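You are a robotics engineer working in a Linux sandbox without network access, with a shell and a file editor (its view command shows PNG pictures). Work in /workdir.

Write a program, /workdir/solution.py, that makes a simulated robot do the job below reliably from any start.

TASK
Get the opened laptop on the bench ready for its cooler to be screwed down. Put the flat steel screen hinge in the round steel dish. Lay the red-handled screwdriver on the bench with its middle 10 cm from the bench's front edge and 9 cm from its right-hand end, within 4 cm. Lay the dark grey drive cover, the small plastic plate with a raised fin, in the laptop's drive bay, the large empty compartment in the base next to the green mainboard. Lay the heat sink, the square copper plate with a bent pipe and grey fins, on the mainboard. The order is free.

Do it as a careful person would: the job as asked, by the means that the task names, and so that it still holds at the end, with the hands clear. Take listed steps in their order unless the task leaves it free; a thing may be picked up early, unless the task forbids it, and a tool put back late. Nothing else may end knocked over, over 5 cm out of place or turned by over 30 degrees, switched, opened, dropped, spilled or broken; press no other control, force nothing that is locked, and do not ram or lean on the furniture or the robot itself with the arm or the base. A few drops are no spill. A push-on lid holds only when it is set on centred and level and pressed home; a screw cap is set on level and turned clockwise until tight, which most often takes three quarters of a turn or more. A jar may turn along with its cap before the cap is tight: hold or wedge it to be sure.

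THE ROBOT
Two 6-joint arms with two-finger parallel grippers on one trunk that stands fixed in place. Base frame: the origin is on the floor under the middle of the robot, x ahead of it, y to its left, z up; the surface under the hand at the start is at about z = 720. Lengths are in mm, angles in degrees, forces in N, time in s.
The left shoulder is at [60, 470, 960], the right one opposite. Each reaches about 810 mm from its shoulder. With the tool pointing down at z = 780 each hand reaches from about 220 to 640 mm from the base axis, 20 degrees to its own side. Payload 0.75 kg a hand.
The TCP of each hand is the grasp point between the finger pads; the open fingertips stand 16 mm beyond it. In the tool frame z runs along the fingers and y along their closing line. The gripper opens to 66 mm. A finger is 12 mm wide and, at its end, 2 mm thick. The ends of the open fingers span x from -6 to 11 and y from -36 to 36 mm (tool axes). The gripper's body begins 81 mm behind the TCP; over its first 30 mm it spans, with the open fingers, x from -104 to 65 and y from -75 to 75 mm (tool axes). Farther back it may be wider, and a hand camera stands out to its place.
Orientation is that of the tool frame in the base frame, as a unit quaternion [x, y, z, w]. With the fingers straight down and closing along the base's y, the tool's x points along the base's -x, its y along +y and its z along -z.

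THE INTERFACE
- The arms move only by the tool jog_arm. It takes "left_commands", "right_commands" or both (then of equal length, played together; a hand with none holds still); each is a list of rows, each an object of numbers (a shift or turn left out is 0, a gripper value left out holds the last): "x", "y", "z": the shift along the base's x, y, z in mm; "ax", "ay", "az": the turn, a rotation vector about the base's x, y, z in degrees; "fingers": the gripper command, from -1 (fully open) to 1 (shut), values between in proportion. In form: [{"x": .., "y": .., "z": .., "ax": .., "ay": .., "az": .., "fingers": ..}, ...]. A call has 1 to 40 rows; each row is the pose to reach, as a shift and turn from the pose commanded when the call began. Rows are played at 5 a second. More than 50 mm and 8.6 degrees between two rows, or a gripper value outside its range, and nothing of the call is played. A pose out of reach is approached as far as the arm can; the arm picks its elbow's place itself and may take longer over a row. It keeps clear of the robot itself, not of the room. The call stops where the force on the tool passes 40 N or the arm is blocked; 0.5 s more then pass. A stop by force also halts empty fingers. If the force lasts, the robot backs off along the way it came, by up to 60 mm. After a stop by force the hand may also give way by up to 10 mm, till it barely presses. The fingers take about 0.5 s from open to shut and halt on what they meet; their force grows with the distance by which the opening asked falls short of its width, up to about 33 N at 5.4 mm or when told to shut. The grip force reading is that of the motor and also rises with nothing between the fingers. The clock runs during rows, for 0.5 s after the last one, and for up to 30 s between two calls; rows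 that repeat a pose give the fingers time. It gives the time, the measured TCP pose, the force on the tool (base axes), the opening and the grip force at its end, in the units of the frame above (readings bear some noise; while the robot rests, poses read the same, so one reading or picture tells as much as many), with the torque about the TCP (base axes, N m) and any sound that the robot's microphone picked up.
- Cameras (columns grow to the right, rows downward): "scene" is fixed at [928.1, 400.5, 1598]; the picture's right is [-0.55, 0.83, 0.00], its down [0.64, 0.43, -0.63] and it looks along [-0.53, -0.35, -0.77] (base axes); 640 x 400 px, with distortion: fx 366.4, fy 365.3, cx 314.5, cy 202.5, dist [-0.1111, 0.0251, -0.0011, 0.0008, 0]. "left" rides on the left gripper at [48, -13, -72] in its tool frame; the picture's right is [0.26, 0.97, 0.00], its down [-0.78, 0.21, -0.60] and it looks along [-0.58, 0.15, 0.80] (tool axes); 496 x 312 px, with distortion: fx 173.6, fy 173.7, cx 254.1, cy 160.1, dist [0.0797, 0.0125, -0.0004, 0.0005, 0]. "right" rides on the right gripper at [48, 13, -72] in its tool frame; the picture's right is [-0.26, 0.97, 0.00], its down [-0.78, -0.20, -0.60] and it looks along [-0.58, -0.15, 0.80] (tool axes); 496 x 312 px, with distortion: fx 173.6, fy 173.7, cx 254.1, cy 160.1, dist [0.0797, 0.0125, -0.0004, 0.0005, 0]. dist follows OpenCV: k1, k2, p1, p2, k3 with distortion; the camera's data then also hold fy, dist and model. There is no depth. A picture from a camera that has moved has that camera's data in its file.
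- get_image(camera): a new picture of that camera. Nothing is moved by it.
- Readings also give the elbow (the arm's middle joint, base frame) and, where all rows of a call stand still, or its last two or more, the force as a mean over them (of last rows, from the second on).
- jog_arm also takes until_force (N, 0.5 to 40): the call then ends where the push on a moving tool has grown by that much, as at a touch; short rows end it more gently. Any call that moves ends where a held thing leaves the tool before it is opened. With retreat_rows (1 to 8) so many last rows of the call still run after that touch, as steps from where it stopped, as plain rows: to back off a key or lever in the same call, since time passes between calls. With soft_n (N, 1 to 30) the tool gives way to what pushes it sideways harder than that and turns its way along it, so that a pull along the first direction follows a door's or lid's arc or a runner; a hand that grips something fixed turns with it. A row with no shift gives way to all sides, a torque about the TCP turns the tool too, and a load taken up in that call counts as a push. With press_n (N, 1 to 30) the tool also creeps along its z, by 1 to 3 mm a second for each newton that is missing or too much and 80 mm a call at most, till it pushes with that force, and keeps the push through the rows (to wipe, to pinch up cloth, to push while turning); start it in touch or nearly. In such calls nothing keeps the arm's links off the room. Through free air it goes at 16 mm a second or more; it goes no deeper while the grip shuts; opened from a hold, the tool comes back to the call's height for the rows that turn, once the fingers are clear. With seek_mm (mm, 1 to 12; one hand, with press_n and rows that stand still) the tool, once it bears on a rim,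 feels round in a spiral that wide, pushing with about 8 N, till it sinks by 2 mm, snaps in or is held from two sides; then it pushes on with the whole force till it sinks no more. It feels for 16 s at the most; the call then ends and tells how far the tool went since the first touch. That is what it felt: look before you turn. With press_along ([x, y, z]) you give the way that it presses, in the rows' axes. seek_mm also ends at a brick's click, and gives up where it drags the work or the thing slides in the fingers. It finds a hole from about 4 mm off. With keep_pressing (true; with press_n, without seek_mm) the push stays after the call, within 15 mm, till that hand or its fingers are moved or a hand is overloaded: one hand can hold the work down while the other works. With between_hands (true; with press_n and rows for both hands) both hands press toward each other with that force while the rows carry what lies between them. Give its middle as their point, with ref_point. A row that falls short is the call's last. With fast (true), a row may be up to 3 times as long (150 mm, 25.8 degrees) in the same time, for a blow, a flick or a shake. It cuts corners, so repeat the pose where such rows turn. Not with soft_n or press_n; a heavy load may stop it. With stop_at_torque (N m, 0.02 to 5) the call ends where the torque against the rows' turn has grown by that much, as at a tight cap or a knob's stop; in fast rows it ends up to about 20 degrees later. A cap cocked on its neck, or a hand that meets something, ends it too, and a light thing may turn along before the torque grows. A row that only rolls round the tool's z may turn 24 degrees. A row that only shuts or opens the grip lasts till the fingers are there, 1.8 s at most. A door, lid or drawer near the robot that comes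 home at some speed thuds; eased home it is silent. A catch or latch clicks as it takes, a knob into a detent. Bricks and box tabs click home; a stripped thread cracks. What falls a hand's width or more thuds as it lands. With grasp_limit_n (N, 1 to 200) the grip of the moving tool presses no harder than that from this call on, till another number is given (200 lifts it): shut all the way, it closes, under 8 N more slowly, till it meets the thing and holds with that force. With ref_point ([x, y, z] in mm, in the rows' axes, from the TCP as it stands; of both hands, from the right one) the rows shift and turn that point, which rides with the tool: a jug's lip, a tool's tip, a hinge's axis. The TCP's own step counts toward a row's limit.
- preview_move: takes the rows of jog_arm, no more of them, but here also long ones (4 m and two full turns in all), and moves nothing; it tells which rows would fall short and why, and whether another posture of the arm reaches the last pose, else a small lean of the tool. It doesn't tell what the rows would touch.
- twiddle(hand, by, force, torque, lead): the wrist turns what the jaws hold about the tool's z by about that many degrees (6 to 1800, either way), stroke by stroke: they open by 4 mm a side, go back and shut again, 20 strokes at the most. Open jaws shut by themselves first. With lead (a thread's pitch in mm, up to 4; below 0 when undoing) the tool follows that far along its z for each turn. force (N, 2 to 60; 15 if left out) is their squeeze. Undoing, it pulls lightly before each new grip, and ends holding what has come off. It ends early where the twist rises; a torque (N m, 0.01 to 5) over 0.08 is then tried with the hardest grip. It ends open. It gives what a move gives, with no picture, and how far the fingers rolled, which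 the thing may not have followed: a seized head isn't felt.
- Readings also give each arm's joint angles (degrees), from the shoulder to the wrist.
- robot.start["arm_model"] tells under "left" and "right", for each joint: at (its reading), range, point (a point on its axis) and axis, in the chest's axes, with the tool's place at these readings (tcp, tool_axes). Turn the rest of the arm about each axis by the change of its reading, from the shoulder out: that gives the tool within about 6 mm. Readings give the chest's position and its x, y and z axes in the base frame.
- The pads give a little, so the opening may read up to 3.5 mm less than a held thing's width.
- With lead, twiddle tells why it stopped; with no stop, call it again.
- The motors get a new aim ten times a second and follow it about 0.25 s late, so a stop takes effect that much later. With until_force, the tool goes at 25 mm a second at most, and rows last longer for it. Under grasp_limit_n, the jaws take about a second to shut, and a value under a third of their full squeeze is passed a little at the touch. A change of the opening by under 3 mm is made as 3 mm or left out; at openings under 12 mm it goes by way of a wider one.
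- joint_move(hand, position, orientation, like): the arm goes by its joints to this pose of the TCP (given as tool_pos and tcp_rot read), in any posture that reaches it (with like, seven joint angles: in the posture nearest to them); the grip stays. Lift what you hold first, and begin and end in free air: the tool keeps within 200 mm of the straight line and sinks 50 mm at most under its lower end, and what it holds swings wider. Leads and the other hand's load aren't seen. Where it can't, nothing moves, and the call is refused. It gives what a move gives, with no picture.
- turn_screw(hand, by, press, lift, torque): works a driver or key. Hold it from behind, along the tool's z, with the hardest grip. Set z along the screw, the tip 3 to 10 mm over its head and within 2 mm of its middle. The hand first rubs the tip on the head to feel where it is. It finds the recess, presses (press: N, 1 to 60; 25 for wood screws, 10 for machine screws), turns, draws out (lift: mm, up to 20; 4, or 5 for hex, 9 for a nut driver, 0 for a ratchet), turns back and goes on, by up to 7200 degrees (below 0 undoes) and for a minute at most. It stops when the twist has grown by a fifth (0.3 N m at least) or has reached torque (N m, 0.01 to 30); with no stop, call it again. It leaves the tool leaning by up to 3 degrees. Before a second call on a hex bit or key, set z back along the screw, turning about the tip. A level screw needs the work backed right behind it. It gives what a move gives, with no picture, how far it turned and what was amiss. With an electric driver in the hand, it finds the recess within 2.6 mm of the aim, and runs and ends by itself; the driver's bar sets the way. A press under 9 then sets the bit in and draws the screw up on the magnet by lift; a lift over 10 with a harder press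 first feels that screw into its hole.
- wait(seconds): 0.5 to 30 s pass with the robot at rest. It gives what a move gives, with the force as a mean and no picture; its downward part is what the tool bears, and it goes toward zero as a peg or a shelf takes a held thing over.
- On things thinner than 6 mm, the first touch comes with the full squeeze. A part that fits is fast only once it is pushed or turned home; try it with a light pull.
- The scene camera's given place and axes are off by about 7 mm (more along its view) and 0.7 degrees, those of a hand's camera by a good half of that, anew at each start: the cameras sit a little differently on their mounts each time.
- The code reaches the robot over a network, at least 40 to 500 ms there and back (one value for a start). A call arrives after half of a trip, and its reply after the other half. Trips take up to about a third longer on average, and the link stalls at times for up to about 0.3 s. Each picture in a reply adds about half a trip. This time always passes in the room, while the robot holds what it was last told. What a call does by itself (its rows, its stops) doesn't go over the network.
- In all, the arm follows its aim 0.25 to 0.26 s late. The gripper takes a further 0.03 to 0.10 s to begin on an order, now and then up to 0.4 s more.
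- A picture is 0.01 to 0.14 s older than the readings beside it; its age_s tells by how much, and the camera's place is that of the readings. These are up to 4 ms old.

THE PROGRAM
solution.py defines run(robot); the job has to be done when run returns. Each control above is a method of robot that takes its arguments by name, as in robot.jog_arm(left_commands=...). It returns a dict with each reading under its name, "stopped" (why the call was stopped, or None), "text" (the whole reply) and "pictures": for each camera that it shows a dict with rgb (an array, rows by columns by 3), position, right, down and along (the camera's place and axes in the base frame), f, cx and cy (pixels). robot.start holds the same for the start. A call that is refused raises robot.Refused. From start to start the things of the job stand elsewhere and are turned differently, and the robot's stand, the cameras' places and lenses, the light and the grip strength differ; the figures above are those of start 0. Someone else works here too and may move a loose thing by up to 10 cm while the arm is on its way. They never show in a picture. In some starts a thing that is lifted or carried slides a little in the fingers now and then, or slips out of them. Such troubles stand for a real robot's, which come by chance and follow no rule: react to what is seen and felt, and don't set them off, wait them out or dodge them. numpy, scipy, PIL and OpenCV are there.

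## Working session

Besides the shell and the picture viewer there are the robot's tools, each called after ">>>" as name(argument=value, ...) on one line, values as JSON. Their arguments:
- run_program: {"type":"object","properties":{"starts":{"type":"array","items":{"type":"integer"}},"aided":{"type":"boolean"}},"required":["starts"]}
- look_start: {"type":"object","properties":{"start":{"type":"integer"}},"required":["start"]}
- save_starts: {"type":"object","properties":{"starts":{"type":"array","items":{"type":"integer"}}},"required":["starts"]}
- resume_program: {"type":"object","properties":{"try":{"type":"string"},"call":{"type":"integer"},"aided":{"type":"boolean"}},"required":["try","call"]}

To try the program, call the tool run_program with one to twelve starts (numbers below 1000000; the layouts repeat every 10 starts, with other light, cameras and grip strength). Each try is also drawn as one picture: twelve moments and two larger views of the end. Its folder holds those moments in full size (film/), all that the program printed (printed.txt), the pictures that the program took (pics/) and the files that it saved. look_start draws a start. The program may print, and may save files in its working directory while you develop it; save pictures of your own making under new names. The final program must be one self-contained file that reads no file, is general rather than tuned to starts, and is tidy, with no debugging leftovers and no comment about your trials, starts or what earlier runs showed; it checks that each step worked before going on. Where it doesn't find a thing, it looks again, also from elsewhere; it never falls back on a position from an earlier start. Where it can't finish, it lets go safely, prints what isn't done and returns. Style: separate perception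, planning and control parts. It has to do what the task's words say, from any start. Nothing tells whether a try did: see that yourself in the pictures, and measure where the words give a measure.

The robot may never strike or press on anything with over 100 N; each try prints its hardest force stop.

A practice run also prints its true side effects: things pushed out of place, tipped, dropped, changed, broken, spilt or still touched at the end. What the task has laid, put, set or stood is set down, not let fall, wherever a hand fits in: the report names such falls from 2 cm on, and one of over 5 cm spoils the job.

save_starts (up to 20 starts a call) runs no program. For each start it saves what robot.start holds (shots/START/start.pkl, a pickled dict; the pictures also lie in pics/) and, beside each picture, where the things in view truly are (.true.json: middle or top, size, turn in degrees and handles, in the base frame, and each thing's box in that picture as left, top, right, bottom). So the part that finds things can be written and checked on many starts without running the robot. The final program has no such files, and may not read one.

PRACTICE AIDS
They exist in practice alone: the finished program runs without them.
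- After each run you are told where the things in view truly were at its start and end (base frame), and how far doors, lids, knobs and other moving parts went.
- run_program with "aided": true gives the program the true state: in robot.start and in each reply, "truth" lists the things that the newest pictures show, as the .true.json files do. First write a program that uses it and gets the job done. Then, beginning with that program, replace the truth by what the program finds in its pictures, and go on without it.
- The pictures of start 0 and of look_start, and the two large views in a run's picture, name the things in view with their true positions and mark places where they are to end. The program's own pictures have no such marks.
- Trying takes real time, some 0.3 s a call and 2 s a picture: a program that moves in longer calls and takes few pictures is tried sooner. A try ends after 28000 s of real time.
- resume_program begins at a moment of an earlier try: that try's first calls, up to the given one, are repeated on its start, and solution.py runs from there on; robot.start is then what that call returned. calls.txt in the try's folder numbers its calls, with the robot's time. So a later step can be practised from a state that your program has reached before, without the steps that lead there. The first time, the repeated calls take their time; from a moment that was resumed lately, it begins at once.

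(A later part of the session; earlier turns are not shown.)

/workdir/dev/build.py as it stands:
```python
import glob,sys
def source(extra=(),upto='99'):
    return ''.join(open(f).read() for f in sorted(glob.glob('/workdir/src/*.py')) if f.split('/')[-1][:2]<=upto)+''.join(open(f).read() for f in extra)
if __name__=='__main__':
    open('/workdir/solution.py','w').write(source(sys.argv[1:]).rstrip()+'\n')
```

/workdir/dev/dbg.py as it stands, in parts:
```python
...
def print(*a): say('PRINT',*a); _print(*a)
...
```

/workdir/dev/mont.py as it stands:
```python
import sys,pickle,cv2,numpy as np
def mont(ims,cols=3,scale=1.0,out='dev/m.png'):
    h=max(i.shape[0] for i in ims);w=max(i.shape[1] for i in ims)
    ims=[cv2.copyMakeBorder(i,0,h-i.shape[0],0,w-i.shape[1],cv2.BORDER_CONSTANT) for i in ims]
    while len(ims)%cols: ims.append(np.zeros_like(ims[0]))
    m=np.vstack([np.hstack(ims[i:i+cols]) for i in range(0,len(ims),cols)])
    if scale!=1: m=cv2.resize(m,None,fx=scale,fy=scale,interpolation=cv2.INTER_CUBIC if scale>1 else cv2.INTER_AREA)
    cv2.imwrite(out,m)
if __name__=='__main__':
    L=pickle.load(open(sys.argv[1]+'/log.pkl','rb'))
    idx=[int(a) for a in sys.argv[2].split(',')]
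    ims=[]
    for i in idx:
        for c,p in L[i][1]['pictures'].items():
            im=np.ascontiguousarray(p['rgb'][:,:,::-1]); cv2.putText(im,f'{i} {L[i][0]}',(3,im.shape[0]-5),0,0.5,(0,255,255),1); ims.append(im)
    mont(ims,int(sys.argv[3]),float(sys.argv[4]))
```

>>> run_program(starts=[1010,1011,1012,1013,1014,1015,1016,1017,1018,1019], aided=false)

```text
start 1010: the program ran to its end; ended at 393 s after 206 calls; force stops 0; side effects: none; picture: runs/039_start1010/film.png
truly, at the start (base frame, mm): steel screen hinge middle [365.0, -55.0, 739.0], turned -90.0 degrees; screw dish middle [385.0, -327.0, 741.0], turned 144.0 degrees; red screwdriver middle [584.0, -197.0, 729.0], turned -157.0 degrees; repair bench top [638.0, 384.0, 720.0], turned -90.0 degrees; grey drive cover middle [571.0, 440.0, 733.0], turned -121.0 degrees; laptop drive bay top [433.0, 168.0, 723.0], turned -90.0 degrees; copper heat sink middle [409.0, 367.0, 725.0], turned -66.0 degrees; green mainboard middle [424.0, 18.0, 734.0], turned -90.0 degrees; opened laptop middle [451.0, 70.0, 731.0], turned -90.0 degrees; silver fan rotor middle [532.0, 13.0, 743.0], turned to 0.0 degrees (shut 0.0, open 360.0); laptop screen lid middle [641.0, 70.0, 835.0], turned to 124.0 degrees (shut 0.0, open 124.0); silver blower fan middle [538.0, 13.0, 742.0], turned -76.0 degrees
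truly, at the end (base frame, mm): steel screen hinge middle [407.0, -306.0, 737.0], turned -149.0 degrees; screw dish middle [406.0, -302.0, 741.0], turned 153.0 degrees; red screwdriver middle [366.0, -369.0, 728.0], turned -29.0 degrees; grey drive cover middle [434.0, 163.0, 735.0], turned -88.0 degrees; laptop drive bay top [433.0, 168.0, 723.0], turned -90.0 degrees; copper heat sink middle [430.0, 1.0, 742.0], turned 48.0 degrees; green mainboard middle [424.0, 17.0, 734.0], turned -90.0 degrees
truly, parts that move: silver fan rotor turns from 0 (shut) to 360 (open) degrees: 0 at the start, 0 to 0 on the way, 0 at the end; laptop screen lid turns from 0 (shut) to 124 (open) degrees: 124 at the start, 124 to 124.3 on the way, 124.3 at the end; mainboard start button slides from 0 (shut) to 1 (open) mm: -0 at the start, -0 to -0 on the way, -0 at the end; grey fan rotor turns from 0 (shut) to 360 (open) degrees: 0 at the start, 0 to 0 on the way, 0 at the end
dish: the dish has been moved
All four things are at their places.

start 1011: the program ran to its end; ended at 372 s after 198 calls; force stops 0; side effects: none; picture: runs/039_start1011/film.png
truly, at the start (base frame, mm): steel screen hinge middle [365.0, -55.0, 739.0], turned -90.0 degrees; screw dish middle [383.0, -329.0, 741.0], turned -164.0 degrees; red screwdriver middle [558.0, -172.0, 729.0], turned -38.0 degrees; repair bench top [638.0, 383.0, 720.0], turned -90.0 degrees; grey drive cover middle [567.0, 423.0, 733.0], turned -107.0 degrees; laptop drive bay top [433.0, 168.0, 723.0], turned -90.0 degrees; copper heat sink middle [407.0, 355.0, 725.0], turned 102.0 degrees; green mainboard middle [424.0, 18.0, 734.0], turned -90.0 degrees; opened laptop middle [451.0,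 70.0, 731.0], turned -90.0 degrees; laptop screen lid middle [641.0, 69.0, 835.0], turned to 124.0 degrees (shut 0.0, open 124.0); silver fan rotor middle [532.0, 13.0, 743.0], turned to 0.0 degrees (shut 0.0, open 360.0); silver blower fan middle [538.0, 13.0, 742.0], turned -76.0 degrees
truly, at the end (base frame, mm): steel screen hinge middle [396.0, -289.0, 737.0], turned -118.0 degrees; screw dish middle [398.0, -289.0, 741.0], turned -168.0 degrees; red screwdriver middle [378.0, -366.0, 728.0], turned -15.0 degrees; repair bench top [638.0, 383.0, 720.0], turned -90.0 degrees; grey drive cover middle [445.0, 165.0, 735.0], turned -89.0 degrees; laptop drive bay top [433.0, 168.0, 723.0], turned -90.0 degrees; copper heat sink middle [428.0, 1.0, 742.0], turned 47.0 degrees; green mainboard middle [424.0, 17.0, 734.0], turned -90.0 degrees
truly, parts that move: laptop screen lid turns from 0 (shut) to 124 (open) degrees: 124 at the start, 124 to 124.1 on the way, 124.1 at the end; silver fan rotor turns from 0 (shut) to 360 (open) degrees: 0 at the start, 0 to 0 on the way, 0 at the end; mainboard start button slides from 0 (shut) to 1 (open) mm: -0 at the start, -0 to -0 on the way, -0 at the end; grey fan rotor turns from 0 (shut) to 360 (open) degrees: 0 at the start, 0 to 0 on the way, 0 at the end
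All four things are at their places.

start 1012: the program ran to its end; ended at 345 s after 166 calls; force stops 0; side effects: none; picture: runs/039_start1012/film.png
truly, at the start (base frame, mm): steel screen hinge middle [315.0, -55.0, 739.0], turned -90.0 degrees; screw dish middle [290.0, -262.0, 741.0], turned 14.0 degrees; red screwdriver middle [585.0, -194.0, 729.0], turned -67.0 degrees; repair bench top [588.0, 384.0, 720.0], turned -90.0 degrees; grey drive cover middle [475.0, 379.0, 733.0], turned 175.0 degrees; laptop drive bay top [383.0, 168.0, 723.0], turned -90.0 degrees; copper heat sink middle [319.0, 482.0, 725.0], turned 45.0 degrees; green mainboard middle [374.0, 18.0, 734.0], turned -90.0 degrees; laptop screen lid middle [591.0, 70.0, 835.0], turned to 124.0 degrees (shut 0.0, open 124.0); opened laptop middle [401.0, 70.0, 731.0], turned -90.0 degrees; silver fan rotor middle [482.0, 13.0, 743.0], turned to 0.0 degrees (shut 0.0, open 360.0); silver blower fan middle [488.0, 13.0, 742.0], turned -76.0 degrees
truly, at the end (base frame, mm): steel screen hinge middle [291.0, -262.0, 737.0], turned -120.0 degrees; screw dish middle [290.0, -262.0, 741.0], turned 14.0 degrees; red screwdriver middle [330.0, -363.0, 728.0], turned 1.0 degrees; repair bench top [588.0, 384.0, 720.0], turned -90.0 degrees; grey drive cover middle [374.0, 176.0, 735.0], turned 88.0 degrees; laptop drive bay top [383.0, 168.0, 723.0], turned -90.0 degrees; copper heat sink middle [378.0, 3.0, 742.0], turned 47.0 degrees; green mainboard middle [374.0, 18.0, 734.0], turned -90.0 degrees; white ribbon cable middle [582.0, -381.0, 721.0], its own corners [[548.0, -367.0, 720.0], [609.0, -405.0, 720.0], [616.0, -395.0, 720.0], [555.0, -357.0, 720.0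]], 100% lying open
truly, parts that move: laptop screen lid turns from 0 (shut) to 124 (open) degrees: 124 at the start, 124 to 124.1 on the way, 124.1 at the end; silver fan rotor turns from 0 (shut) to 360 (open) degrees: 0 at the start, 0 to 0 on the way, 0 at the end; mainboard start button slides from 0 (shut) to 1 (open) mm: -0 at the start, -0 to -0 on the way, -0 at the end; grey fan rotor turns from 0 (shut) to 360 (open) degrees: 0 at the start, 0 to 0 on the way, 0 at the end
All four things are at their places.

start 1013: the program ran to its end; ended at 333 s after 163 calls; force stops 0; side effects: none; picture: runs/039_start1013/film.png
truly, at the start (base frame, mm): steel screen hinge middle [415.0, -55.0, 739.0], turned -90.0 degrees; screw dish middle [464.0, -213.0, 741.0], turned -158.0 degrees; red screwdriver middle [646.0, -194.0, 729.0], turned -173.0 degrees; repair bench top [688.0, 383.0, 720.0], turned -90.0 degrees; grey drive cover middle [609.0, 319.0, 733.0], turned 52.0 degrees; laptop drive bay top [483.0, 168.0, 723.0], turned -90.0 degrees; copper heat sink middle [438.0, 363.0, 725.0], turned -87.0 degrees; green mainboard middle [474.0, 18.0, 734.0], turned -90.0 degrees; opened laptop middle [501.0, 70.0, 731.0], turned -90.0 degrees; silver fan rotor middle [582.0, 13.0, 743.0], turned to 0.0 degrees (shut 0.0, open 360.0); silver blower fan middle [588.0, 13.0, 742.0], turned -76.0 degrees; laptop screen lid middle [691.0, 69.0, 835.0], turned to 124.0 degrees (shut 0.0, open 124.0); white ribbon cable middle [682.0, -381.0, 721.0], its own corners [[648.0, -367.0, 720.0], [709.0, -405.0, 720.0], [716.0, -395.0, 720.0], [655.0, -357.0, 720.0]], 100% lying open
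truly, at the end (base frame, mm): steel screen hinge middle [467.0, -221.0, 737.0], turned -119.0 degrees; screw dish middle [464.0, -213.0, 741.0], turned -158.0 degrees; red screwdriver middle [421.0, -351.0, 728.0], turned -59.0 degrees; grey drive cover middle [470.0, 172.0, 735.0], turned 90.0 degrees; laptop drive bay top [483.0, 168.0, 723.0], turned -90.0 degrees; copper heat sink middle [478.0, 4.0, 742.0], turned 47.0 degrees; green mainboard middle [474.0, 18.0, 734.0], turned -90.0 degrees
truly, parts that move: silver fan rotor turns from 0 (shut) to 360 (open) degrees: 0 at the start, 0 to 0 on the way, 0 at the end; laptop screen lid turns from 0 (shut) to 124 (open) degrees: 124 at the start, 124 to 124 on the way, 124 at the end; mainboard start button slides from 0 (shut) to 1 (open) mm: -0 at the start, -0 to -0 on the way, -0 at the end
All four things are at their places.

start 1014: the program ran to its end; ended at 301 s after 162 calls; force stops 0; side effects: none; picture: runs/039_start1014/film.png
truly, at the start (base frame, mm): steel screen hinge middle [365.0, -55.0, 739.0], turned -90.0 degrees; screw dish middle [381.0, -199.0, 741.0], turned -94.0 degrees; red screwdriver middle [577.0, -259.0, 729.0], turned 95.0 degrees; repair bench top [638.0, 383.0, 720.0], turned -90.0 degrees; grey drive cover middle [559.0, 309.0, 733.0], turned -88.0 degrees; laptop drive bay top [433.0, 168.0, 723.0], turned -90.0 degrees; copper heat sink middle [383.0, 446.0, 725.0], turned 2.0 degrees; green mainboard middle [424.0, 18.0, 734.0], turned -90.0 degrees; opened laptop middle [451.0, 70.0, 731.0], turned -90.0 degrees; laptop screen lid middle [641.0, 69.0, 835.0], turned to 124.0 degrees (shut 0.0, open 124.0); silver fan rotor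 middle [532.0, 13.0, 743.0], turned to 0.0 degrees (shut 0.0, open 360.0); silver blower fan middle [538.0, 13.0, 742.0], turned -76.0 degrees; white antenna wire middle [694.0, 254.0, 721.0]
truly, at the end (base frame, mm): steel screen hinge middle [381.0, -199.0, 737.0], turned -120.0 degrees; screw dish middle [381.0, -199.0, 741.0], turned -94.0 degrees; red screwdriver middle [373.0, -357.0, 728.0], turned 148.0 degrees; repair bench top [638.0, 383.0, 720.0], turned -90.0 degrees; grey drive cover middle [442.0, 164.0, 735.0], turned -90.0 degrees; laptop drive bay top [433.0, 168.0, 723.0], turned -90.0 degrees; copper heat sink middle [427.0, 5.0, 742.0], turned 48.0 degrees; green mainboard middle [424.0, 18.0, 734.0], turned -90.0 degrees
truly, parts that move: laptop screen lid turns from 0 (shut) to 124 (open) degrees: 124 at the start, 124 to 124 on the way, 124 at the end; silver fan rotor turns from 0 (shut) to 360 (open) degrees: 0 at the start, 0 to 0 on the way, 0 at the end; mainboard start button slides from 0 (shut) to 1 (open) mm: -0 at the start, -0 to -0 on the way, -0 at the end; grey fan rotor turns from 0 (shut) to 360 (open) degrees: 0 at the start, 0 to 0 on the way, 0 at the end
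All four things are at their places.

start 1015: the program ran to its end; ended at 365 s after 177 calls; force stops 0; side effects: none; picture: runs/039_start1015/film.png
truly, at the start (base frame, mm): steel screen hinge middle [415.0, -5.0, 739.0], turned -90.0 degrees; screw dish middle [395.0, -149.0, 741.0], turned 9.0 degrees; red screwdriver middle [612.0, -137.0, 729.0], turned -108.0 degrees; repair bench top [688.0, 434.0, 720.0], turned -90.0 degrees; grey drive cover middle [569.0, 501.0, 733.0], turned -176.0 degrees; laptop drive bay top [483.0, 218.0, 723.0], turned -90.0 degrees; copper heat sink middle [434.0, 377.0, 725.0], turned 1.0 degrees; green mainboard middle [474.0, 68.0, 734.0], turned -90.0 degrees; opened laptop middle [501.0, 120.0, 731.0], turned -90.0 degrees; silver fan rotor middle [582.0, 63.0, 743.0], turned to 0.0 degrees (shut 0.0, open 360.0); silver blower fan middle [588.0, 63.0, 742.0], turned -76.0 degrees; laptop screen lid middle [691.0, 120.0, 835.0], turned to 124.0 degrees (shut 0.0, open 124.0)
truly, at the end (base frame, mm): steel screen hinge middle [396.0, -152.0, 737.0], turned -121.0 degrees; screw dish middle [395.0, -149.0, 741.0], turned 9.0 degrees; red screwdriver middle [430.0, -296.0, 728.0], turned -46.0 degrees; grey drive cover middle [475.0, 221.0, 735.0], turned 90.0 degrees; laptop drive bay top [483.0, 218.0, 723.0], turned -90.0 degrees; copper heat sink middle [476.0, 52.0, 742.0], turned 47.0 degrees; green mainboard middle [474.0, 68.0, 734.0], turned -90.0 degrees
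truly, parts that move: silver fan rotor turns from 0 (shut) to 360 (open) degrees: 0 at the start, 0 to 0 on the way, 0 at the end; laptop screen lid turns from 0 (shut) to 124 (open) degrees: 124 at the start, 124 to 124 on the way, 124 at the end; mainboard start button slides from 0 (shut) to 1 (open) mm: -0 at the start, -0 to -0 on the way, -0 at the end; grey fan rotor turns from 0 (shut) to 360 (open) degrees: 0 at the start, 0 to 0 on the way, 0 at the end
All four things are at their places.

start 1016: the program ran to its end; ended at 328 s after 168 calls; force stops 0; side effects: none; picture: runs/039_start1016/film.png
truly, at the start (base frame, mm): steel screen hinge middle [415.0, -5.0, 739.0], turned -90.0 degrees; screw dish middle [379.0, -138.0, 741.0], turned 1.0 degrees; red screwdriver middle [625.0, -137.0, 729.0], turned -131.0 degrees; repair bench top [688.0, 434.0, 720.0], turned -90.0 degrees; grey drive cover middle [595.0, 478.0, 733.0], turned 112.0 degrees; laptop drive bay top [483.0, 218.0, 723.0], turned -90.0 degrees; copper heat sink middle [389.0, 477.0, 725.0], turned -77.0 degrees; green mainboard middle [474.0, 68.0, 734.0], turned -90.0 degrees; opened laptop middle [501.0, 120.0, 731.0], turned -90.0 degrees; silver fan rotor middle [582.0, 63.0, 743.0], turned to 0.0 degrees (shut 0.0, open 360.0); silver blower fan middle [588.0, 63.0, 742.0], turned -76.0 degrees; laptop screen lid middle [691.0, 120.0, 835.0], turned to 124.0 degrees (shut 0.0, open 124.0)
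truly, at the end (base frame, mm): steel screen hinge middle [381.0, -140.0, 737.0], turned -120.0 degrees; screw dish middle [379.0, -138.0, 741.0], turned 1.0 degrees; red screwdriver middle [423.0, -295.0, 728.0], turned -90.0 degrees; repair bench top [688.0, 434.0, 720.0], turned -90.0 degrees; grey drive cover middle [475.0, 225.0, 735.0], turned 90.0 degrees; laptop drive bay top [483.0, 218.0, 723.0], turned -90.0 degrees; copper heat sink middle [479.0, 53.0, 742.0], turned 48.0 degrees; green mainboard middle [474.0, 68.0, 734.0], turned -90.0 degrees
truly, parts that move: silver fan rotor turns from 0 (shut) to 360 (open) degrees: 0 at the start, 0 to 0 on the way, 0 at the end; laptop screen lid turns from 0 (shut) to 124 (open) degrees: 124 at the start, 124 to 124.2 on the way, 124.2 at the end; mainboard start button slides from 0 (shut) to 1 (open) mm: -0 at the start, -0 to -0 on the way, -0 at the end; grey fan rotor turns from 0 (shut) to 360 (open) degrees: 0 at the start, 0 to 0 on the way, 0 at the end
All four things are at their places.

start 1017: the program ran to its end; ended at 477 s after 235 calls; force stops 0; side effects: none; picture: runs/039_start1017/film.png
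truly, at the start (base frame, mm): steel screen hinge middle [415.0, -55.0, 739.0], turned -90.0 degrees; screw dish middle [451.0, -325.0, 741.0], turned 168.0 degrees; red screwdriver middle [620.0, -251.0, 729.0], turned 64.0 degrees; repair bench top [688.0, 383.0, 720.0], turned -90.0 degrees; grey drive cover middle [617.0, 388.0, 733.0], turned -137.0 degrees; laptop drive bay top [483.0, 168.0, 723.0], turned -90.0 degrees; copper heat sink middle [400.0, 407.0, 725.0], turned -62.0 degrees; green mainboard middle [474.0, 18.0, 734.0], turned -90.0 degrees; opened laptop middle [501.0, 70.0, 731.0], turned -90.0 degrees; silver fan rotor middle [582.0, 13.0, 743.0], turned to 0.0 degrees (shut 0.0, open 360.0); laptop screen lid middle [691.0, 69.0, 835.0], turned to 124.0 degrees (shut 0.0, open 124.0); silver blower fan middle [588.0, 13.0, 742.0], turned -76.0 degrees
truly, at the end (base frame, mm): steel screen hinge middle [457.0, -298.0, 737.0], turned -150.0 degrees; screw dish middle [460.0, -298.0, 741.0], turned 165.0 degrees; red screwdriver middle [414.0, -369.0, 728.0], turned -29.0 degrees; repair bench top [688.0, 383.0, 720.0], turned -90.0 degrees; grey drive cover middle [493.0, 164.0, 735.0], turned -90.0 degrees; laptop drive bay top [483.0, 168.0, 723.0], turned -90.0 degrees; copper heat sink middle [478.0, 2.0, 742.0], turned 47.0 degrees; green mainboard middle [474.0, 18.0, 734.0], turned -90.0 degrees
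truly, parts that move: silver fan rotor turns from 0 (shut) to 360 (open) degrees: 0 at the start, 0 to 0 on the way, 0 at the end; laptop screen lid turns from 0 (shut) to 124 (open) degrees: 124 at the start, 124 to 124.1 on the way, 124.1 at the end; mainboard start button slides from 0 (shut) to 1 (open) mm: -0 at the start, -0 to -0 on the way, -0 at the end
screwdriver: the right hand stopped in row 6 (right hand): the held thing left the tool; the commanded pose is now the measured one
All four things are at their places.

start 1018: the program ran to its end; ended at 364 s after 164 calls; force stops 0; side effects: none; picture: runs/039_start1018/film.png
truly, at the start (base frame, mm): steel screen hinge middle [365.0, -5.0, 739.0], turned -90.0 degrees; screw dish middle [377.0, -192.0, 741.0], turned -93.0 degrees; red screwdriver middle [538.0, -124.0, 729.0], turned -38.0 degrees; repair bench top [638.0, 434.0, 720.0], turned -90.0 degrees; grey drive cover middle [469.0, 505.0, 733.0], turned -148.0 degrees; laptop drive bay top [433.0, 218.0, 723.0], turned -90.0 degrees; copper heat sink middle [416.0, 371.0, 725.0], turned -90.0 degrees; green mainboard middle [424.0, 68.0, 734.0], turned -90.0 degrees; opened laptop middle [451.0, 120.0, 731.0], turned -90.0 degrees; laptop screen lid middle [641.0, 120.0, 835.0], turned to 124.0 degrees (shut 0.0, open 124.0); silver fan rotor middle [532.0, 63.0, 743.0], turned to 0.0 degrees (shut 0.0, open 360.0); silver blower fan middle [538.0, 63.0, 742.0], turned -76.0 degrees; white antenna wire middle [694.0, 304.0, 721.0]
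truly, at the end (base frame, mm): steel screen hinge middle [379.0, -193.0, 737.0], turned -120.0 degrees; screw dish middle [377.0, -192.0, 741.0], turned -93.0 degrees; red screwdriver middle [375.0, -299.0, 728.0], turned -13.0 degrees; repair bench top [638.0, 434.0, 720.0], turned -90.0 degrees; grey drive cover middle [440.0, 213.0, 735.0], turned -91.0 degrees; laptop drive bay top [433.0, 218.0, 723.0], turned -90.0 degrees; copper heat sink middle [425.0, 52.0, 742.0], turned 48.0 degrees; green mainboard middle [424.0, 68.0, 734.0], turned -90.0 degrees
truly, parts that move: laptop screen lid turns from 0 (shut) to 124 (open) degrees: 124 at the start, 124 to 124 on the way, 124 at the end; silver fan rotor turns from 0 (shut) to 360 (open) degrees: 0 at the start, 0 to 0 on the way, 0 at the end; mainboard start button slides from 0 (shut) to 1 (open) mm: -0 at the start, -0 to -0 on the way, -0 at the end
All four things are at their places.

start 1019: the program ran to its end; ended at 1471 s after 545 calls; force stops 1, the hardest at 40 N; side effects: none; picture: runs/039_start1019/film.png
truly, at the start (base frame, mm): steel screen hinge middle [365.0, 45.0, 739.0], turned -90.0 degrees; screw dish middle [356.0, -136.0, 741.0], turned -56.0 degrees; red screwdriver middle [591.0, -138.0, 729.0], turned 167.0 degrees; repair bench top [638.0, 484.0, 720.0], turned -90.0 degrees; grey drive cover middle [548.0, 425.0, 733.0], turned -7.0 degrees; laptop drive bay top [433.0, 268.0, 723.0], turned -90.0 degrees; copper heat sink middle [402.0, 551.0, 725.0], turned -86.0 degrees; green mainboard middle [424.0, 118.0, 734.0], turned -90.0 degrees; laptop screen lid middle [641.0, 170.0, 835.0], turned to 124.0 degrees (shut 0.0, open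 124.0); opened laptop middle [451.0, 170.0, 731.0], turned -90.0 degrees; silver fan rotor middle [532.0, 113.0, 743.0], turned to 0.0 degrees (shut 0.0, open 360.0); silver blower fan middle [538.0, 113.0, 742.0], turned -76.0 degrees; white antenna wire middle [694.0, 354.0, 721.0]; white ribbon cable middle [632.0, -281.0, 721.0], its own corners [[598.0, -267.0, 720.0], [659.0, -305.0, 720.0], [666.0, -295.0, 720.0], [605.0, -257.0, 720.0]], 100% lying open
truly, at the end (base frame, mm): steel screen hinge middle [356.0, -116.0, 737.0], turned 92.0 degrees; screw dish middle [359.0, -116.0, 741.0], turned -34.0 degrees; red screwdriver middle [382.0, -271.0, 728.0], turned 17.0 degrees; repair bench top [638.0, 484.0, 720.0], turned -90.0 degrees; grey drive cover middle [442.0, 266.0, 735.0], turned -91.0 degrees; laptop drive bay top [434.0, 271.0, 723.0], turned -91.0 degrees; copper heat sink middle [426.0, 104.0, 742.0], turned 47.0 degrees; green mainboard middle [424.0, 120.0, 734.0], turned -91.0 degrees
truly, parts that move: laptop screen lid turns from 0 (shut) to 124 (open) degrees: 124 at the start, 124 to 124.6 on the way, 124.6 at the end; silver fan rotor turns from 0 (shut) to 360 (open) degrees: 0 at the start, 0 to 0.3 on the way, 0.3 at the end; mainboard start button slides from 0 (shut) to 1 (open) mm: -0 at the start, -0 to -0 on the way, -0 at the end
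hinge: the right hand stopped in row 11 (right hand): the held thing left the tool; the commanded pose is now the measured one
hinge: the right hand stopped in row 2 (right hand): the force on the tool passed its limit at 40 N (the readings are from after the stop); the commanded pose is now the measured one
hinge: the dish has been moved
hinge: the dish has been moved
hinge: the fingers do not get round the hinge
hinge: the fingers missed the hinge
hinge: the fingers missed the hinge
hinge: the hinge has tipped between the fingers
hinge: the hinge has tipped between the fingers
hinge: the fingers missed the hinge
All four things are at their places.
```

View /workdir/runs/039_start1019/film.png

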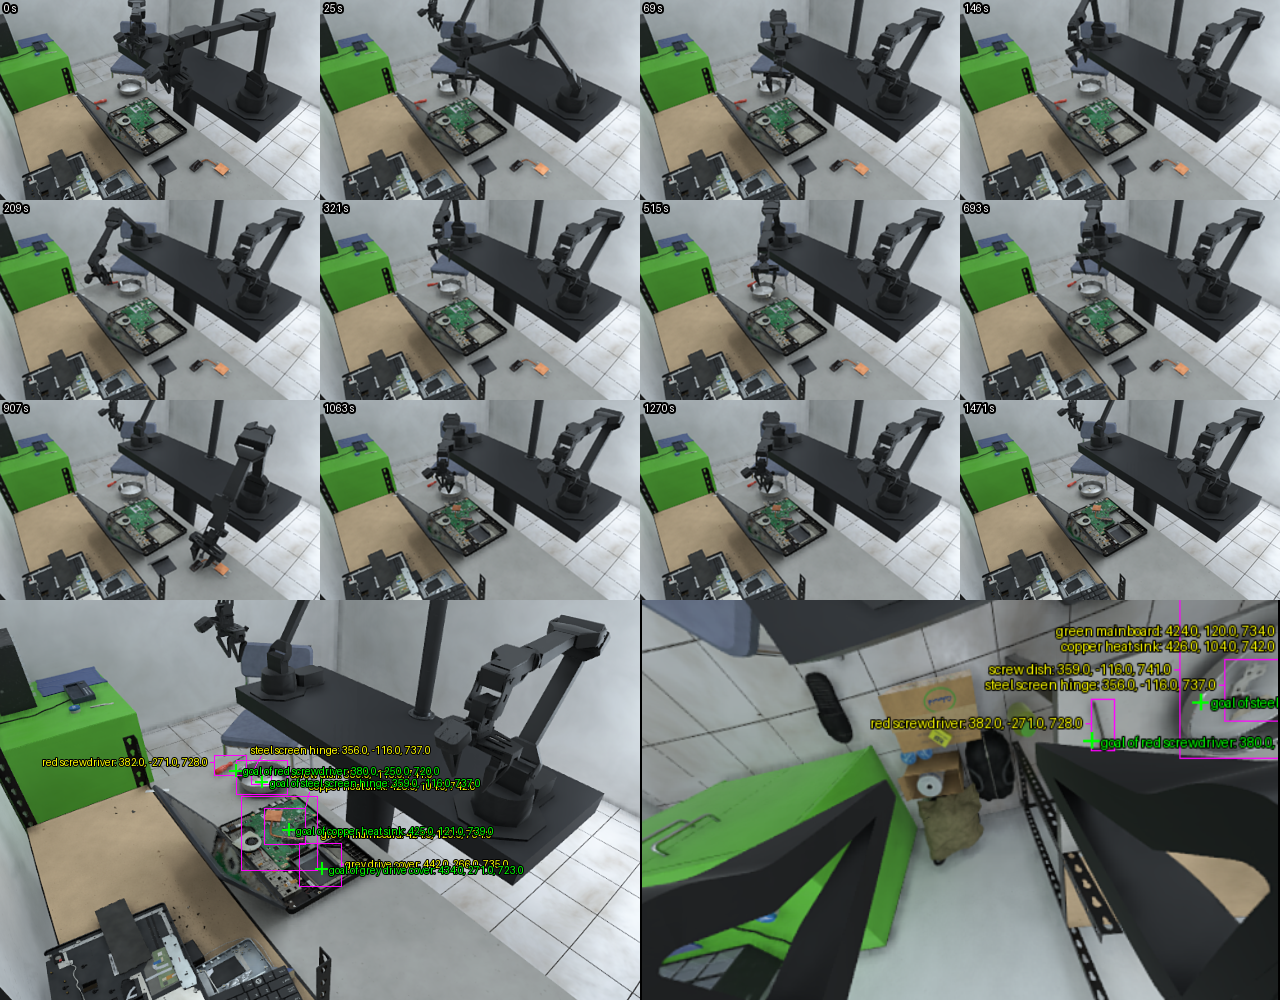

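```bash
cd /workdir/runs/039_start1019; ls; ls pics | wc -l; head -5 calls.txt | cut -c1-300; grep -n "stop" calls.txt | cut -c1-250 | head; cat ../../dev/t77.py
```

```text
calls.txt
film
film.png
pics
printed.txt
solution.py
348
1 0.5 s get_image
2 3.6 s jog_arm
3 7.7 s jog_arm
4 8.1 s get_image
5 9.1 s get_image
# full pictures with finds: t77.py cols scale run:idx,idx ...
from lib import *
ims=[]
for a in sys.argv[3:]:
    run,idx=a.split(':'); LOG,EV=load(run)
    for i in map(int,idx.split(',')):
        es=[e for e in EV if e.get('pic')==i]
        items=[(THINGS[e['thing']].looks[e.get('look') or 0],e['found'][0][0]) for e in es if e.get('found')]+[(THINGS[e['thing']],e['expected']) for e in es if 'expected' in e]
        ims.append(overlay(evpic(LOG,es[0]),items,run[-2:],float(sys.argv[2])))
mont(ims,int(sys.argv[1]),1,'m.png')
```

```bash
cd /workdir/dev; python3 build.py dbg.py; cat > t120.py <<'E'
import cv2,glob,sys,numpy as np
from mont import mont
run=sys.argv[1]; fs=sorted(glob.glob(f'/workdir/runs/{run}/pics/*.png'))
if len(sys.argv)==2: print([f.split('/')[-1][:-4] for f in fs]); sys.exit()
ims=[]
for n in sys.argv[4].split(','):
    f=[f for f in fs if int(f.split('/')[-1].split('_')[0])==int(n)][0]
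    im=cv2.imread(f); im=cv2.resize(im,None,fx=float(sys.argv[3]),fy=float(sys.argv[3])); cv2.putText(im,n,(3,im.shape[0]-6),0,0.55,(0,255,255),2); ims.append(im)
mont(ims,int(sys.argv[2]),1,'m.png')
E
python3 t120.py 039_start1019 | cut -c1-2500
```

```text
['000_left', '000_right', '000_scene', '001_scene', '005_scene', '006_left', '009_left', '011_left', '015_left', '018_left', '020_left', '023_left', '026_left', '028_left', '029_right', '034_right', '036_right', '039_right', '041_right', '044_right', '046_right', '049_right', '051_right', '054_right', '056_right', '059_right', '062_right', '064_right', '067_right', '069_right', '072_right', '074_right', '077_right', '094_right', '098_right', '111_right', '113_right', '115_right', '118_right', '120_right', '122_right', '128_right', '134_right', '136_right', '139_right', '142_right', '144_right', '147_right', '150_right', '152_right', '154_right', '156_right', '165_right', '167_right', '171_right', '173_right', '176_right', '179_right', '182_right', '184_right', '187_right', '196_right', '198_right', '210_right', '212_right', '215_right', '218_right', '220_right', '223_right', '225_right', '228_right', '230_scene', '232_right', '234_right', '236_right', '238_right', '240_right', '250_right', '252_right', '254_right', '263_right', '265_right', '274_right', '276_right', '280_right', '282_right', '284_right', '288_right', '290_right', '292_right', '294_right', '298_right', '301_right', '309_right', '312_right', '315_right', '317_right', '319_right', '323_right', '325_right', '327_right', '329_right', '331_right', '333_right', '342_right', '344_right', '347_right', '349_right', '352_right', '355_right', '357_right', '360_left', '362_left', '364_left', '373_left', '384_left', '386_left', '388_left', '390_left', '398_left',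 '409_left', '412_right', '414_right', '416_right', '418_right', '421_right', '433_right', '435_right', '438_right', '441_right', '443_right', '446_right', '448_right', '450_right', '452_right', '459_right', '472_right', '474_right', '477_right', '479_right', '481_right', '484_right', '487_right', '489_right', '491_right', '499_right', '513_right', '515_right', '518_right', '521_right', '523_right', '525_right', '527_right', '529_right', '531_right', '540_right', '542_right', '545_right', '548_right', '550_right', '553_right', '555_right', '557_right', '560_right', '568_right', '570_right', '582_right', '584_right', '587_right', '589_right', '591_right', '593_right', '595_right', '597_right']
```

>>> run_program(starts=[1019], aided=true)

```text
start 1019: the program ran to its end; ended at 433 s after 187 calls; force stops 0; side effects: none; picture: runs/040_start1019/film.png
truly, at the start (base frame, mm): steel screen hinge middle [365.0, 45.0, 739.0], turned -90.0 degrees; screw dish middle [356.0, -136.0, 741.0], turned -56.0 degrees; red screwdriver middle [591.0, -138.0, 729.0], turned 167.0 degrees; repair bench top [638.0, 484.0, 720.0], turned -90.0 degrees; grey drive cover middle [548.0, 425.0, 733.0], turned -7.0 degrees; laptop drive bay top [433.0, 268.0, 723.0], turned -90.0 degrees; copper heat sink middle [402.0, 551.0, 725.0], turned -86.0 degrees; green mainboard middle [424.0, 118.0, 734.0], turned -90.0 degrees; laptop screen lid middle [641.0, 170.0, 835.0], turned to 124.0 degrees (shut 0.0, open 124.0); opened laptop middle [451.0, 170.0, 731.0], turned -90.0 degrees; silver fan rotor middle [532.0, 113.0, 743.0], turned to 0.0 degrees (shut 0.0, open 360.0); silver blower fan middle [538.0, 113.0, 742.0], turned -76.0 degrees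; white antenna wire middle [694.0, 354.0, 721.0]; white ribbon cable middle [632.0, -281.0, 721.0], its own corners [[598.0, -267.0, 720.0], [659.0, -305.0, 720.0], [666.0, -295.0, 720.0], [605.0, -257.0, 720.0]], 100% lying open
truly, at the end (base frame, mm): steel screen hinge middle [356.0, -141.0, 737.0], turned -121.0 degrees; screw dish middle [356.0, -136.0, 741.0], turned -56.0 degrees; red screwdriver middle [388.0, -257.0, 728.0], turned -142.0 degrees; repair bench top [638.0, 484.0, 720.0], turned -90.0 degrees; grey drive cover middle [444.0, 265.0, 735.0], turned -90.0 degrees; laptop drive bay top [433.0, 268.0, 723.0], turned -90.0 degrees; copper heat sink middle [428.0, 104.0, 742.0], turned 48.0 degrees; green mainboard middle [424.0, 118.0, 734.0], turned -90.0 degrees
truly, parts that move: laptop screen lid turns from 0 (shut) to 124 (open) degrees: 124 at the start, 124 to 124.3 on the way, 124.3 at the end; silver fan rotor turns from 0 (shut) to 360 (open) degrees: 0 at the start, 0 to 0 on the way, 0 at the end; mainboard start button slides from 0 (shut) to 1 (open) mm: -0 at the start, -0 to -0 on the way, -0 at the end
All four things are at their places.
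calls 188 pics 64 cpu 89
```

```bash
cd /workdir/dev; python3 t120.py 039_start1019 4 0.8 113,115,118,120,122,128,134,136,139,142,144,147,150,152,154,156,165,167,171,173; sed -n 100,175p ../runs/039_start1019/calls.txt | tr '\n' ';'
```

```text
100 247.8 s jog_arm;101 249.7 s jog_arm;102 251.6 s jog_arm;103 252.0 s get_image;104 256.4 s jog_arm;105 258.5 s jog_arm;106 260.4 s jog_arm;107 263.3 s jog_arm;108 263.6 s get_image;109 268.0 s jog_arm;110 268.4 s get_image;111 272.2 s jog_arm;112 275.8 s jog_arm;113 276.2 s get_image;114 296.1 s jog_arm;115 296.5 s get_image;116 300.6 s jog_arm;117 301.0 s get_image;118 304.9 s jog_arm;119 308.2 s jog_arm;120 308.6 s get_image;121 321.2 s jog_arm;122 321.6 s get_image;123 326.6 s jog_arm;124 327.0 s get_image;125 330.5 s jog_arm;126 330.9 s get_image;127 333.1 s jog_arm;128 333.5 s get_image;129 335.6 s jog_arm;130 337.3 s jog_arm;131 339.0 s jog_arm;132 340.1 s jog_arm;133 342.3 s jog_arm;134 344.2 s jog_arm;135 346.1 s jog_arm;136 346.4 s get_image;137 350.5 s jog_arm;138 351.1 s get_image;139 355.1 s jog_arm;140 358.3 s jog_arm;141 358.7 s get_image;142 376.8 s jog_arm;143 377.2 s get_image;144 381.4 s jog_arm;145 381.8 s get_image;146 385.7 s jog_arm;147 389.2 s jog_arm;148 389.6 s get_image;149 402.3 s jog_arm;150 402.8 s get_image;151 407.9 s jog_arm;152 408.3 s get_image;153 414.0 s jog_arm;154 418.3 s jog_arm;155 418.6 s get_image;156 420.7 s jog_arm;157 422.4 s jog_arm;158 424.1 s jog_arm;159 425.8 s jog_arm;160 427.6 s jog_arm;161 429.4 s jog_arm;162 431.3 s jog_arm;163 431.7 s get_image;164 434.3 s jog_arm;165 434.8 s get_image;166 437.0 s jog_arm;167 438.7 s jog_arm;168 440.5 s jog_arm;169 442.1 s jog_arm;170 443.9 s jog_arm;171 445.6 s jog_arm;172 447.5 s jog_arm;173 449.4 s jog_arm;174 453.6 s jog_arm;175 457.7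 s jog_arm;
```

View /workdir/dev/m.png

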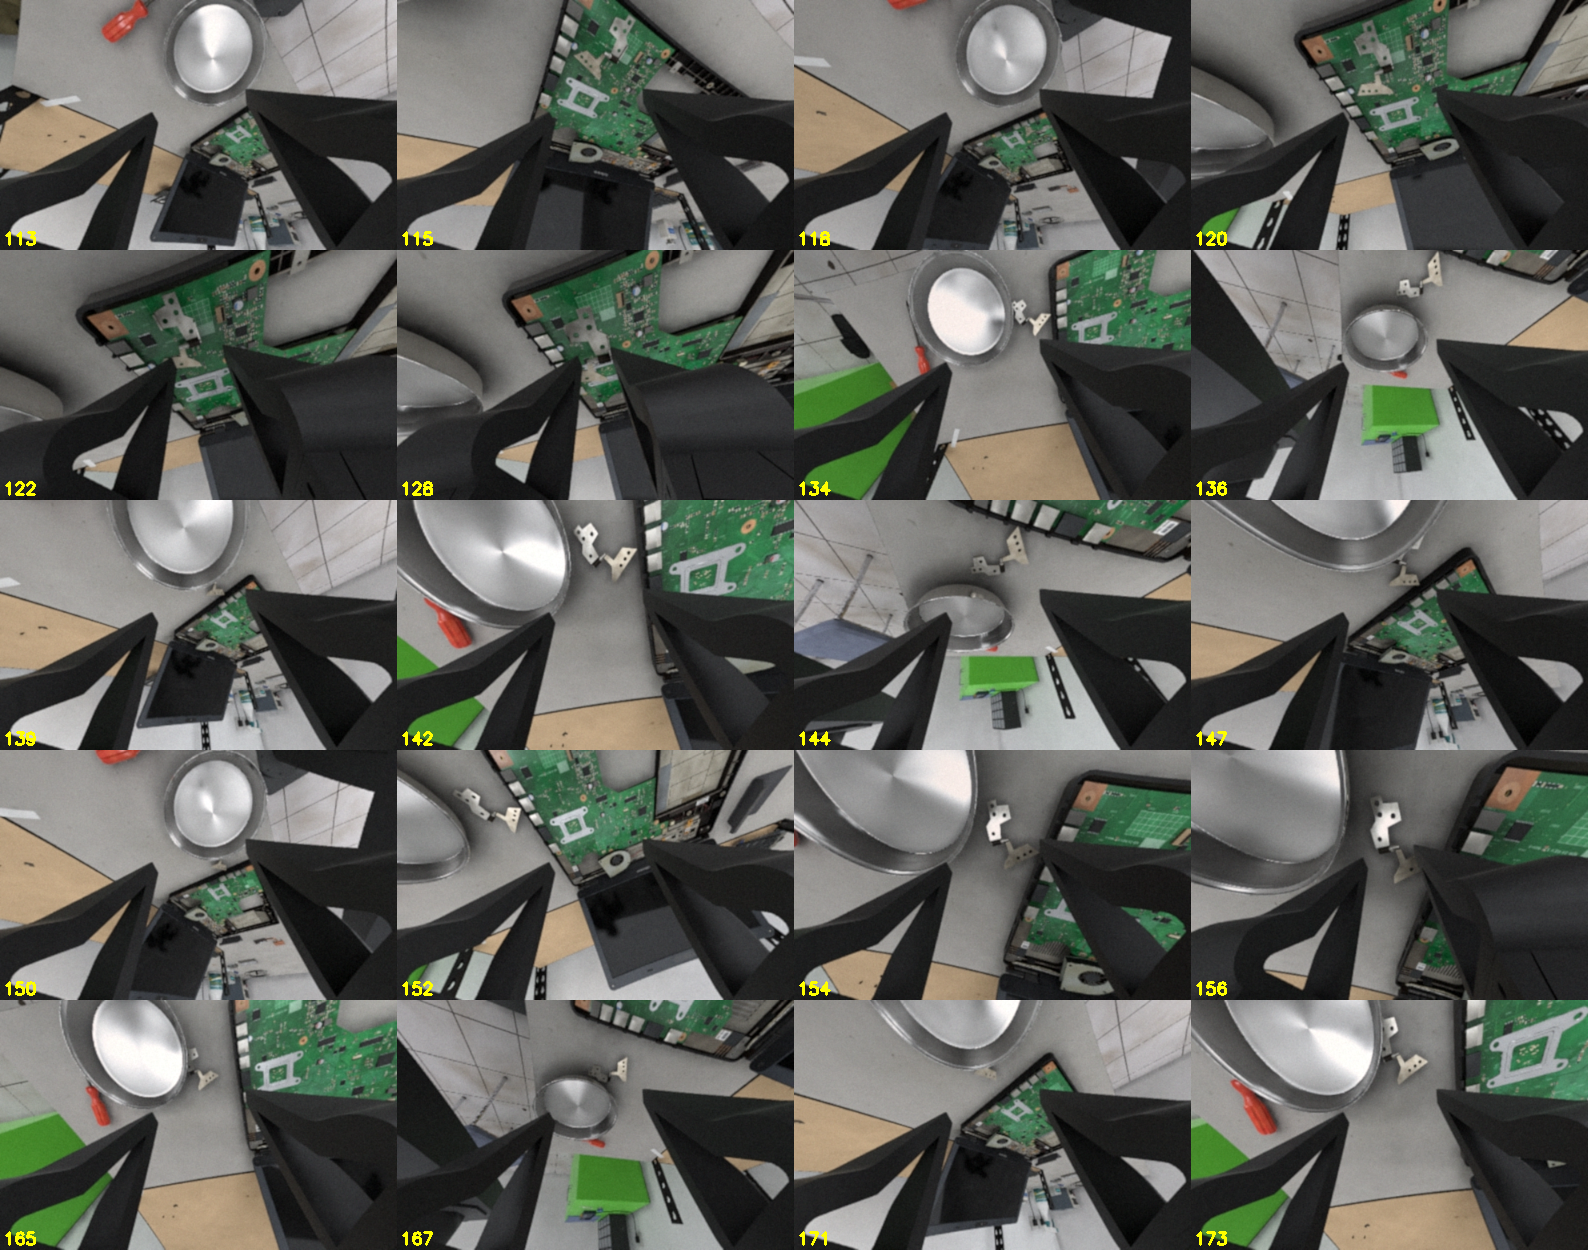

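```bash
cd /workdir/dev; python3 t120.py 039_start1019 5 0.64 182,184,187,196,198,210,212,215,218,223,228,230,232,234,236,238,240,250,252,254,263,265,274,276,280,288,292,294,298,301; sed -n 175,300p ../runs/039_start1019/calls.txt | sed 's/jog_arm/j/;s/get_image/I/' | tr '\n' ';'
```

```text
175 457.7 s j;176 458.1 s I;177 462.1 s j;178 462.5 s I;179 466.4 s j;180 469.7 s j;181 470.1 s I;182 489.2 s j;183 489.6 s I;184 493.8 s j;185 494.1 s I;186 498.1 s j;187 501.6 s j;188 502.0 s I;189 514.7 s j;190 515.1 s I;191 522.0 s j;192 522.4 s I;193 530.2 s j;194 530.6 s I;195 536.8 s j;196 537.2 s I;197 542.7 s j;198 543.1 s I;199 548.5 s j;200 548.9 s I;201 552.9 s j;202 553.3 s I;203 555.4 s j;204 555.8 s I;205 557.8 s j;206 559.5 s j;207 561.2 s j;208 563.1 s j;209 565.6 s j;210 567.5 s j;211 569.3 s j;212 571.4 s j;213 571.8 s I;214 575.4 s j;215 575.8 s I;216 579.5 s j;217 579.9 s I;218 582.0 s j;219 583.7 s j;220 585.4 s j;221 587.1 s j;222 588.8 s j;223 590.7 s j;224 592.6 s j;225 592.9 s I;226 596.3 s j;227 596.6 s I;228 600.0 s j;229 601.7 s j;230 603.5 s j;231 605.2 s j;232 607.0 s j;233 608.8 s j;234 610.8 s j;235 613.7 s j;236 614.1 s I;237 618.3 s j;238 618.7 s I;239 622.6 s j;240 625.9 s j;241 626.3 s I;242 645.5 s j;243 645.9 s I;244 650.0 s j;245 650.4 s I;246 654.3 s j;247 657.7 s j;248 658.0 s I;249 673.0 s j;250 673.4 s I;251 681.3 s j;252 681.7 s I;253 688.1 s j;254 688.4 s I;255 693.3 s j;256 697.2 s j;257 697.6 s I;258 702.9 s j;259 706.8 s j;260 707.1 s I;261 713.2 s j;262 715.0 s j;263 716.7 s j;264 718.5 s j;265 720.4 s j;266 724.5 s j;267 728.3 s j;268 728.7 s I;269 732.4 s j;270 732.8 s I;271 737.0 s j;272 740.3 s j;273 740.7 s I;274 760.5 s j;275 761.0 s I;276 765.1 s j;277 765.5 s I;278 769.5 s j;279 773.0 s j;280 773.4 s I;281 786.5 s j;282 786.8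 s I;283 793.7 s j;284 794.1 s I;285 797.4 s j;286 797.8 s I;287 801.0 s j;288 801.4 s I;289 805.0 s j;290 805.3 s I;291 807.5 s j;292 809.2 s j;293 810.9 s j;294 812.8 s j;295 814.9 s j;296 816.7 s j;297 819.2 s j;298 819.6 s I;299 823.5 s j;300 823.9 s I;
```

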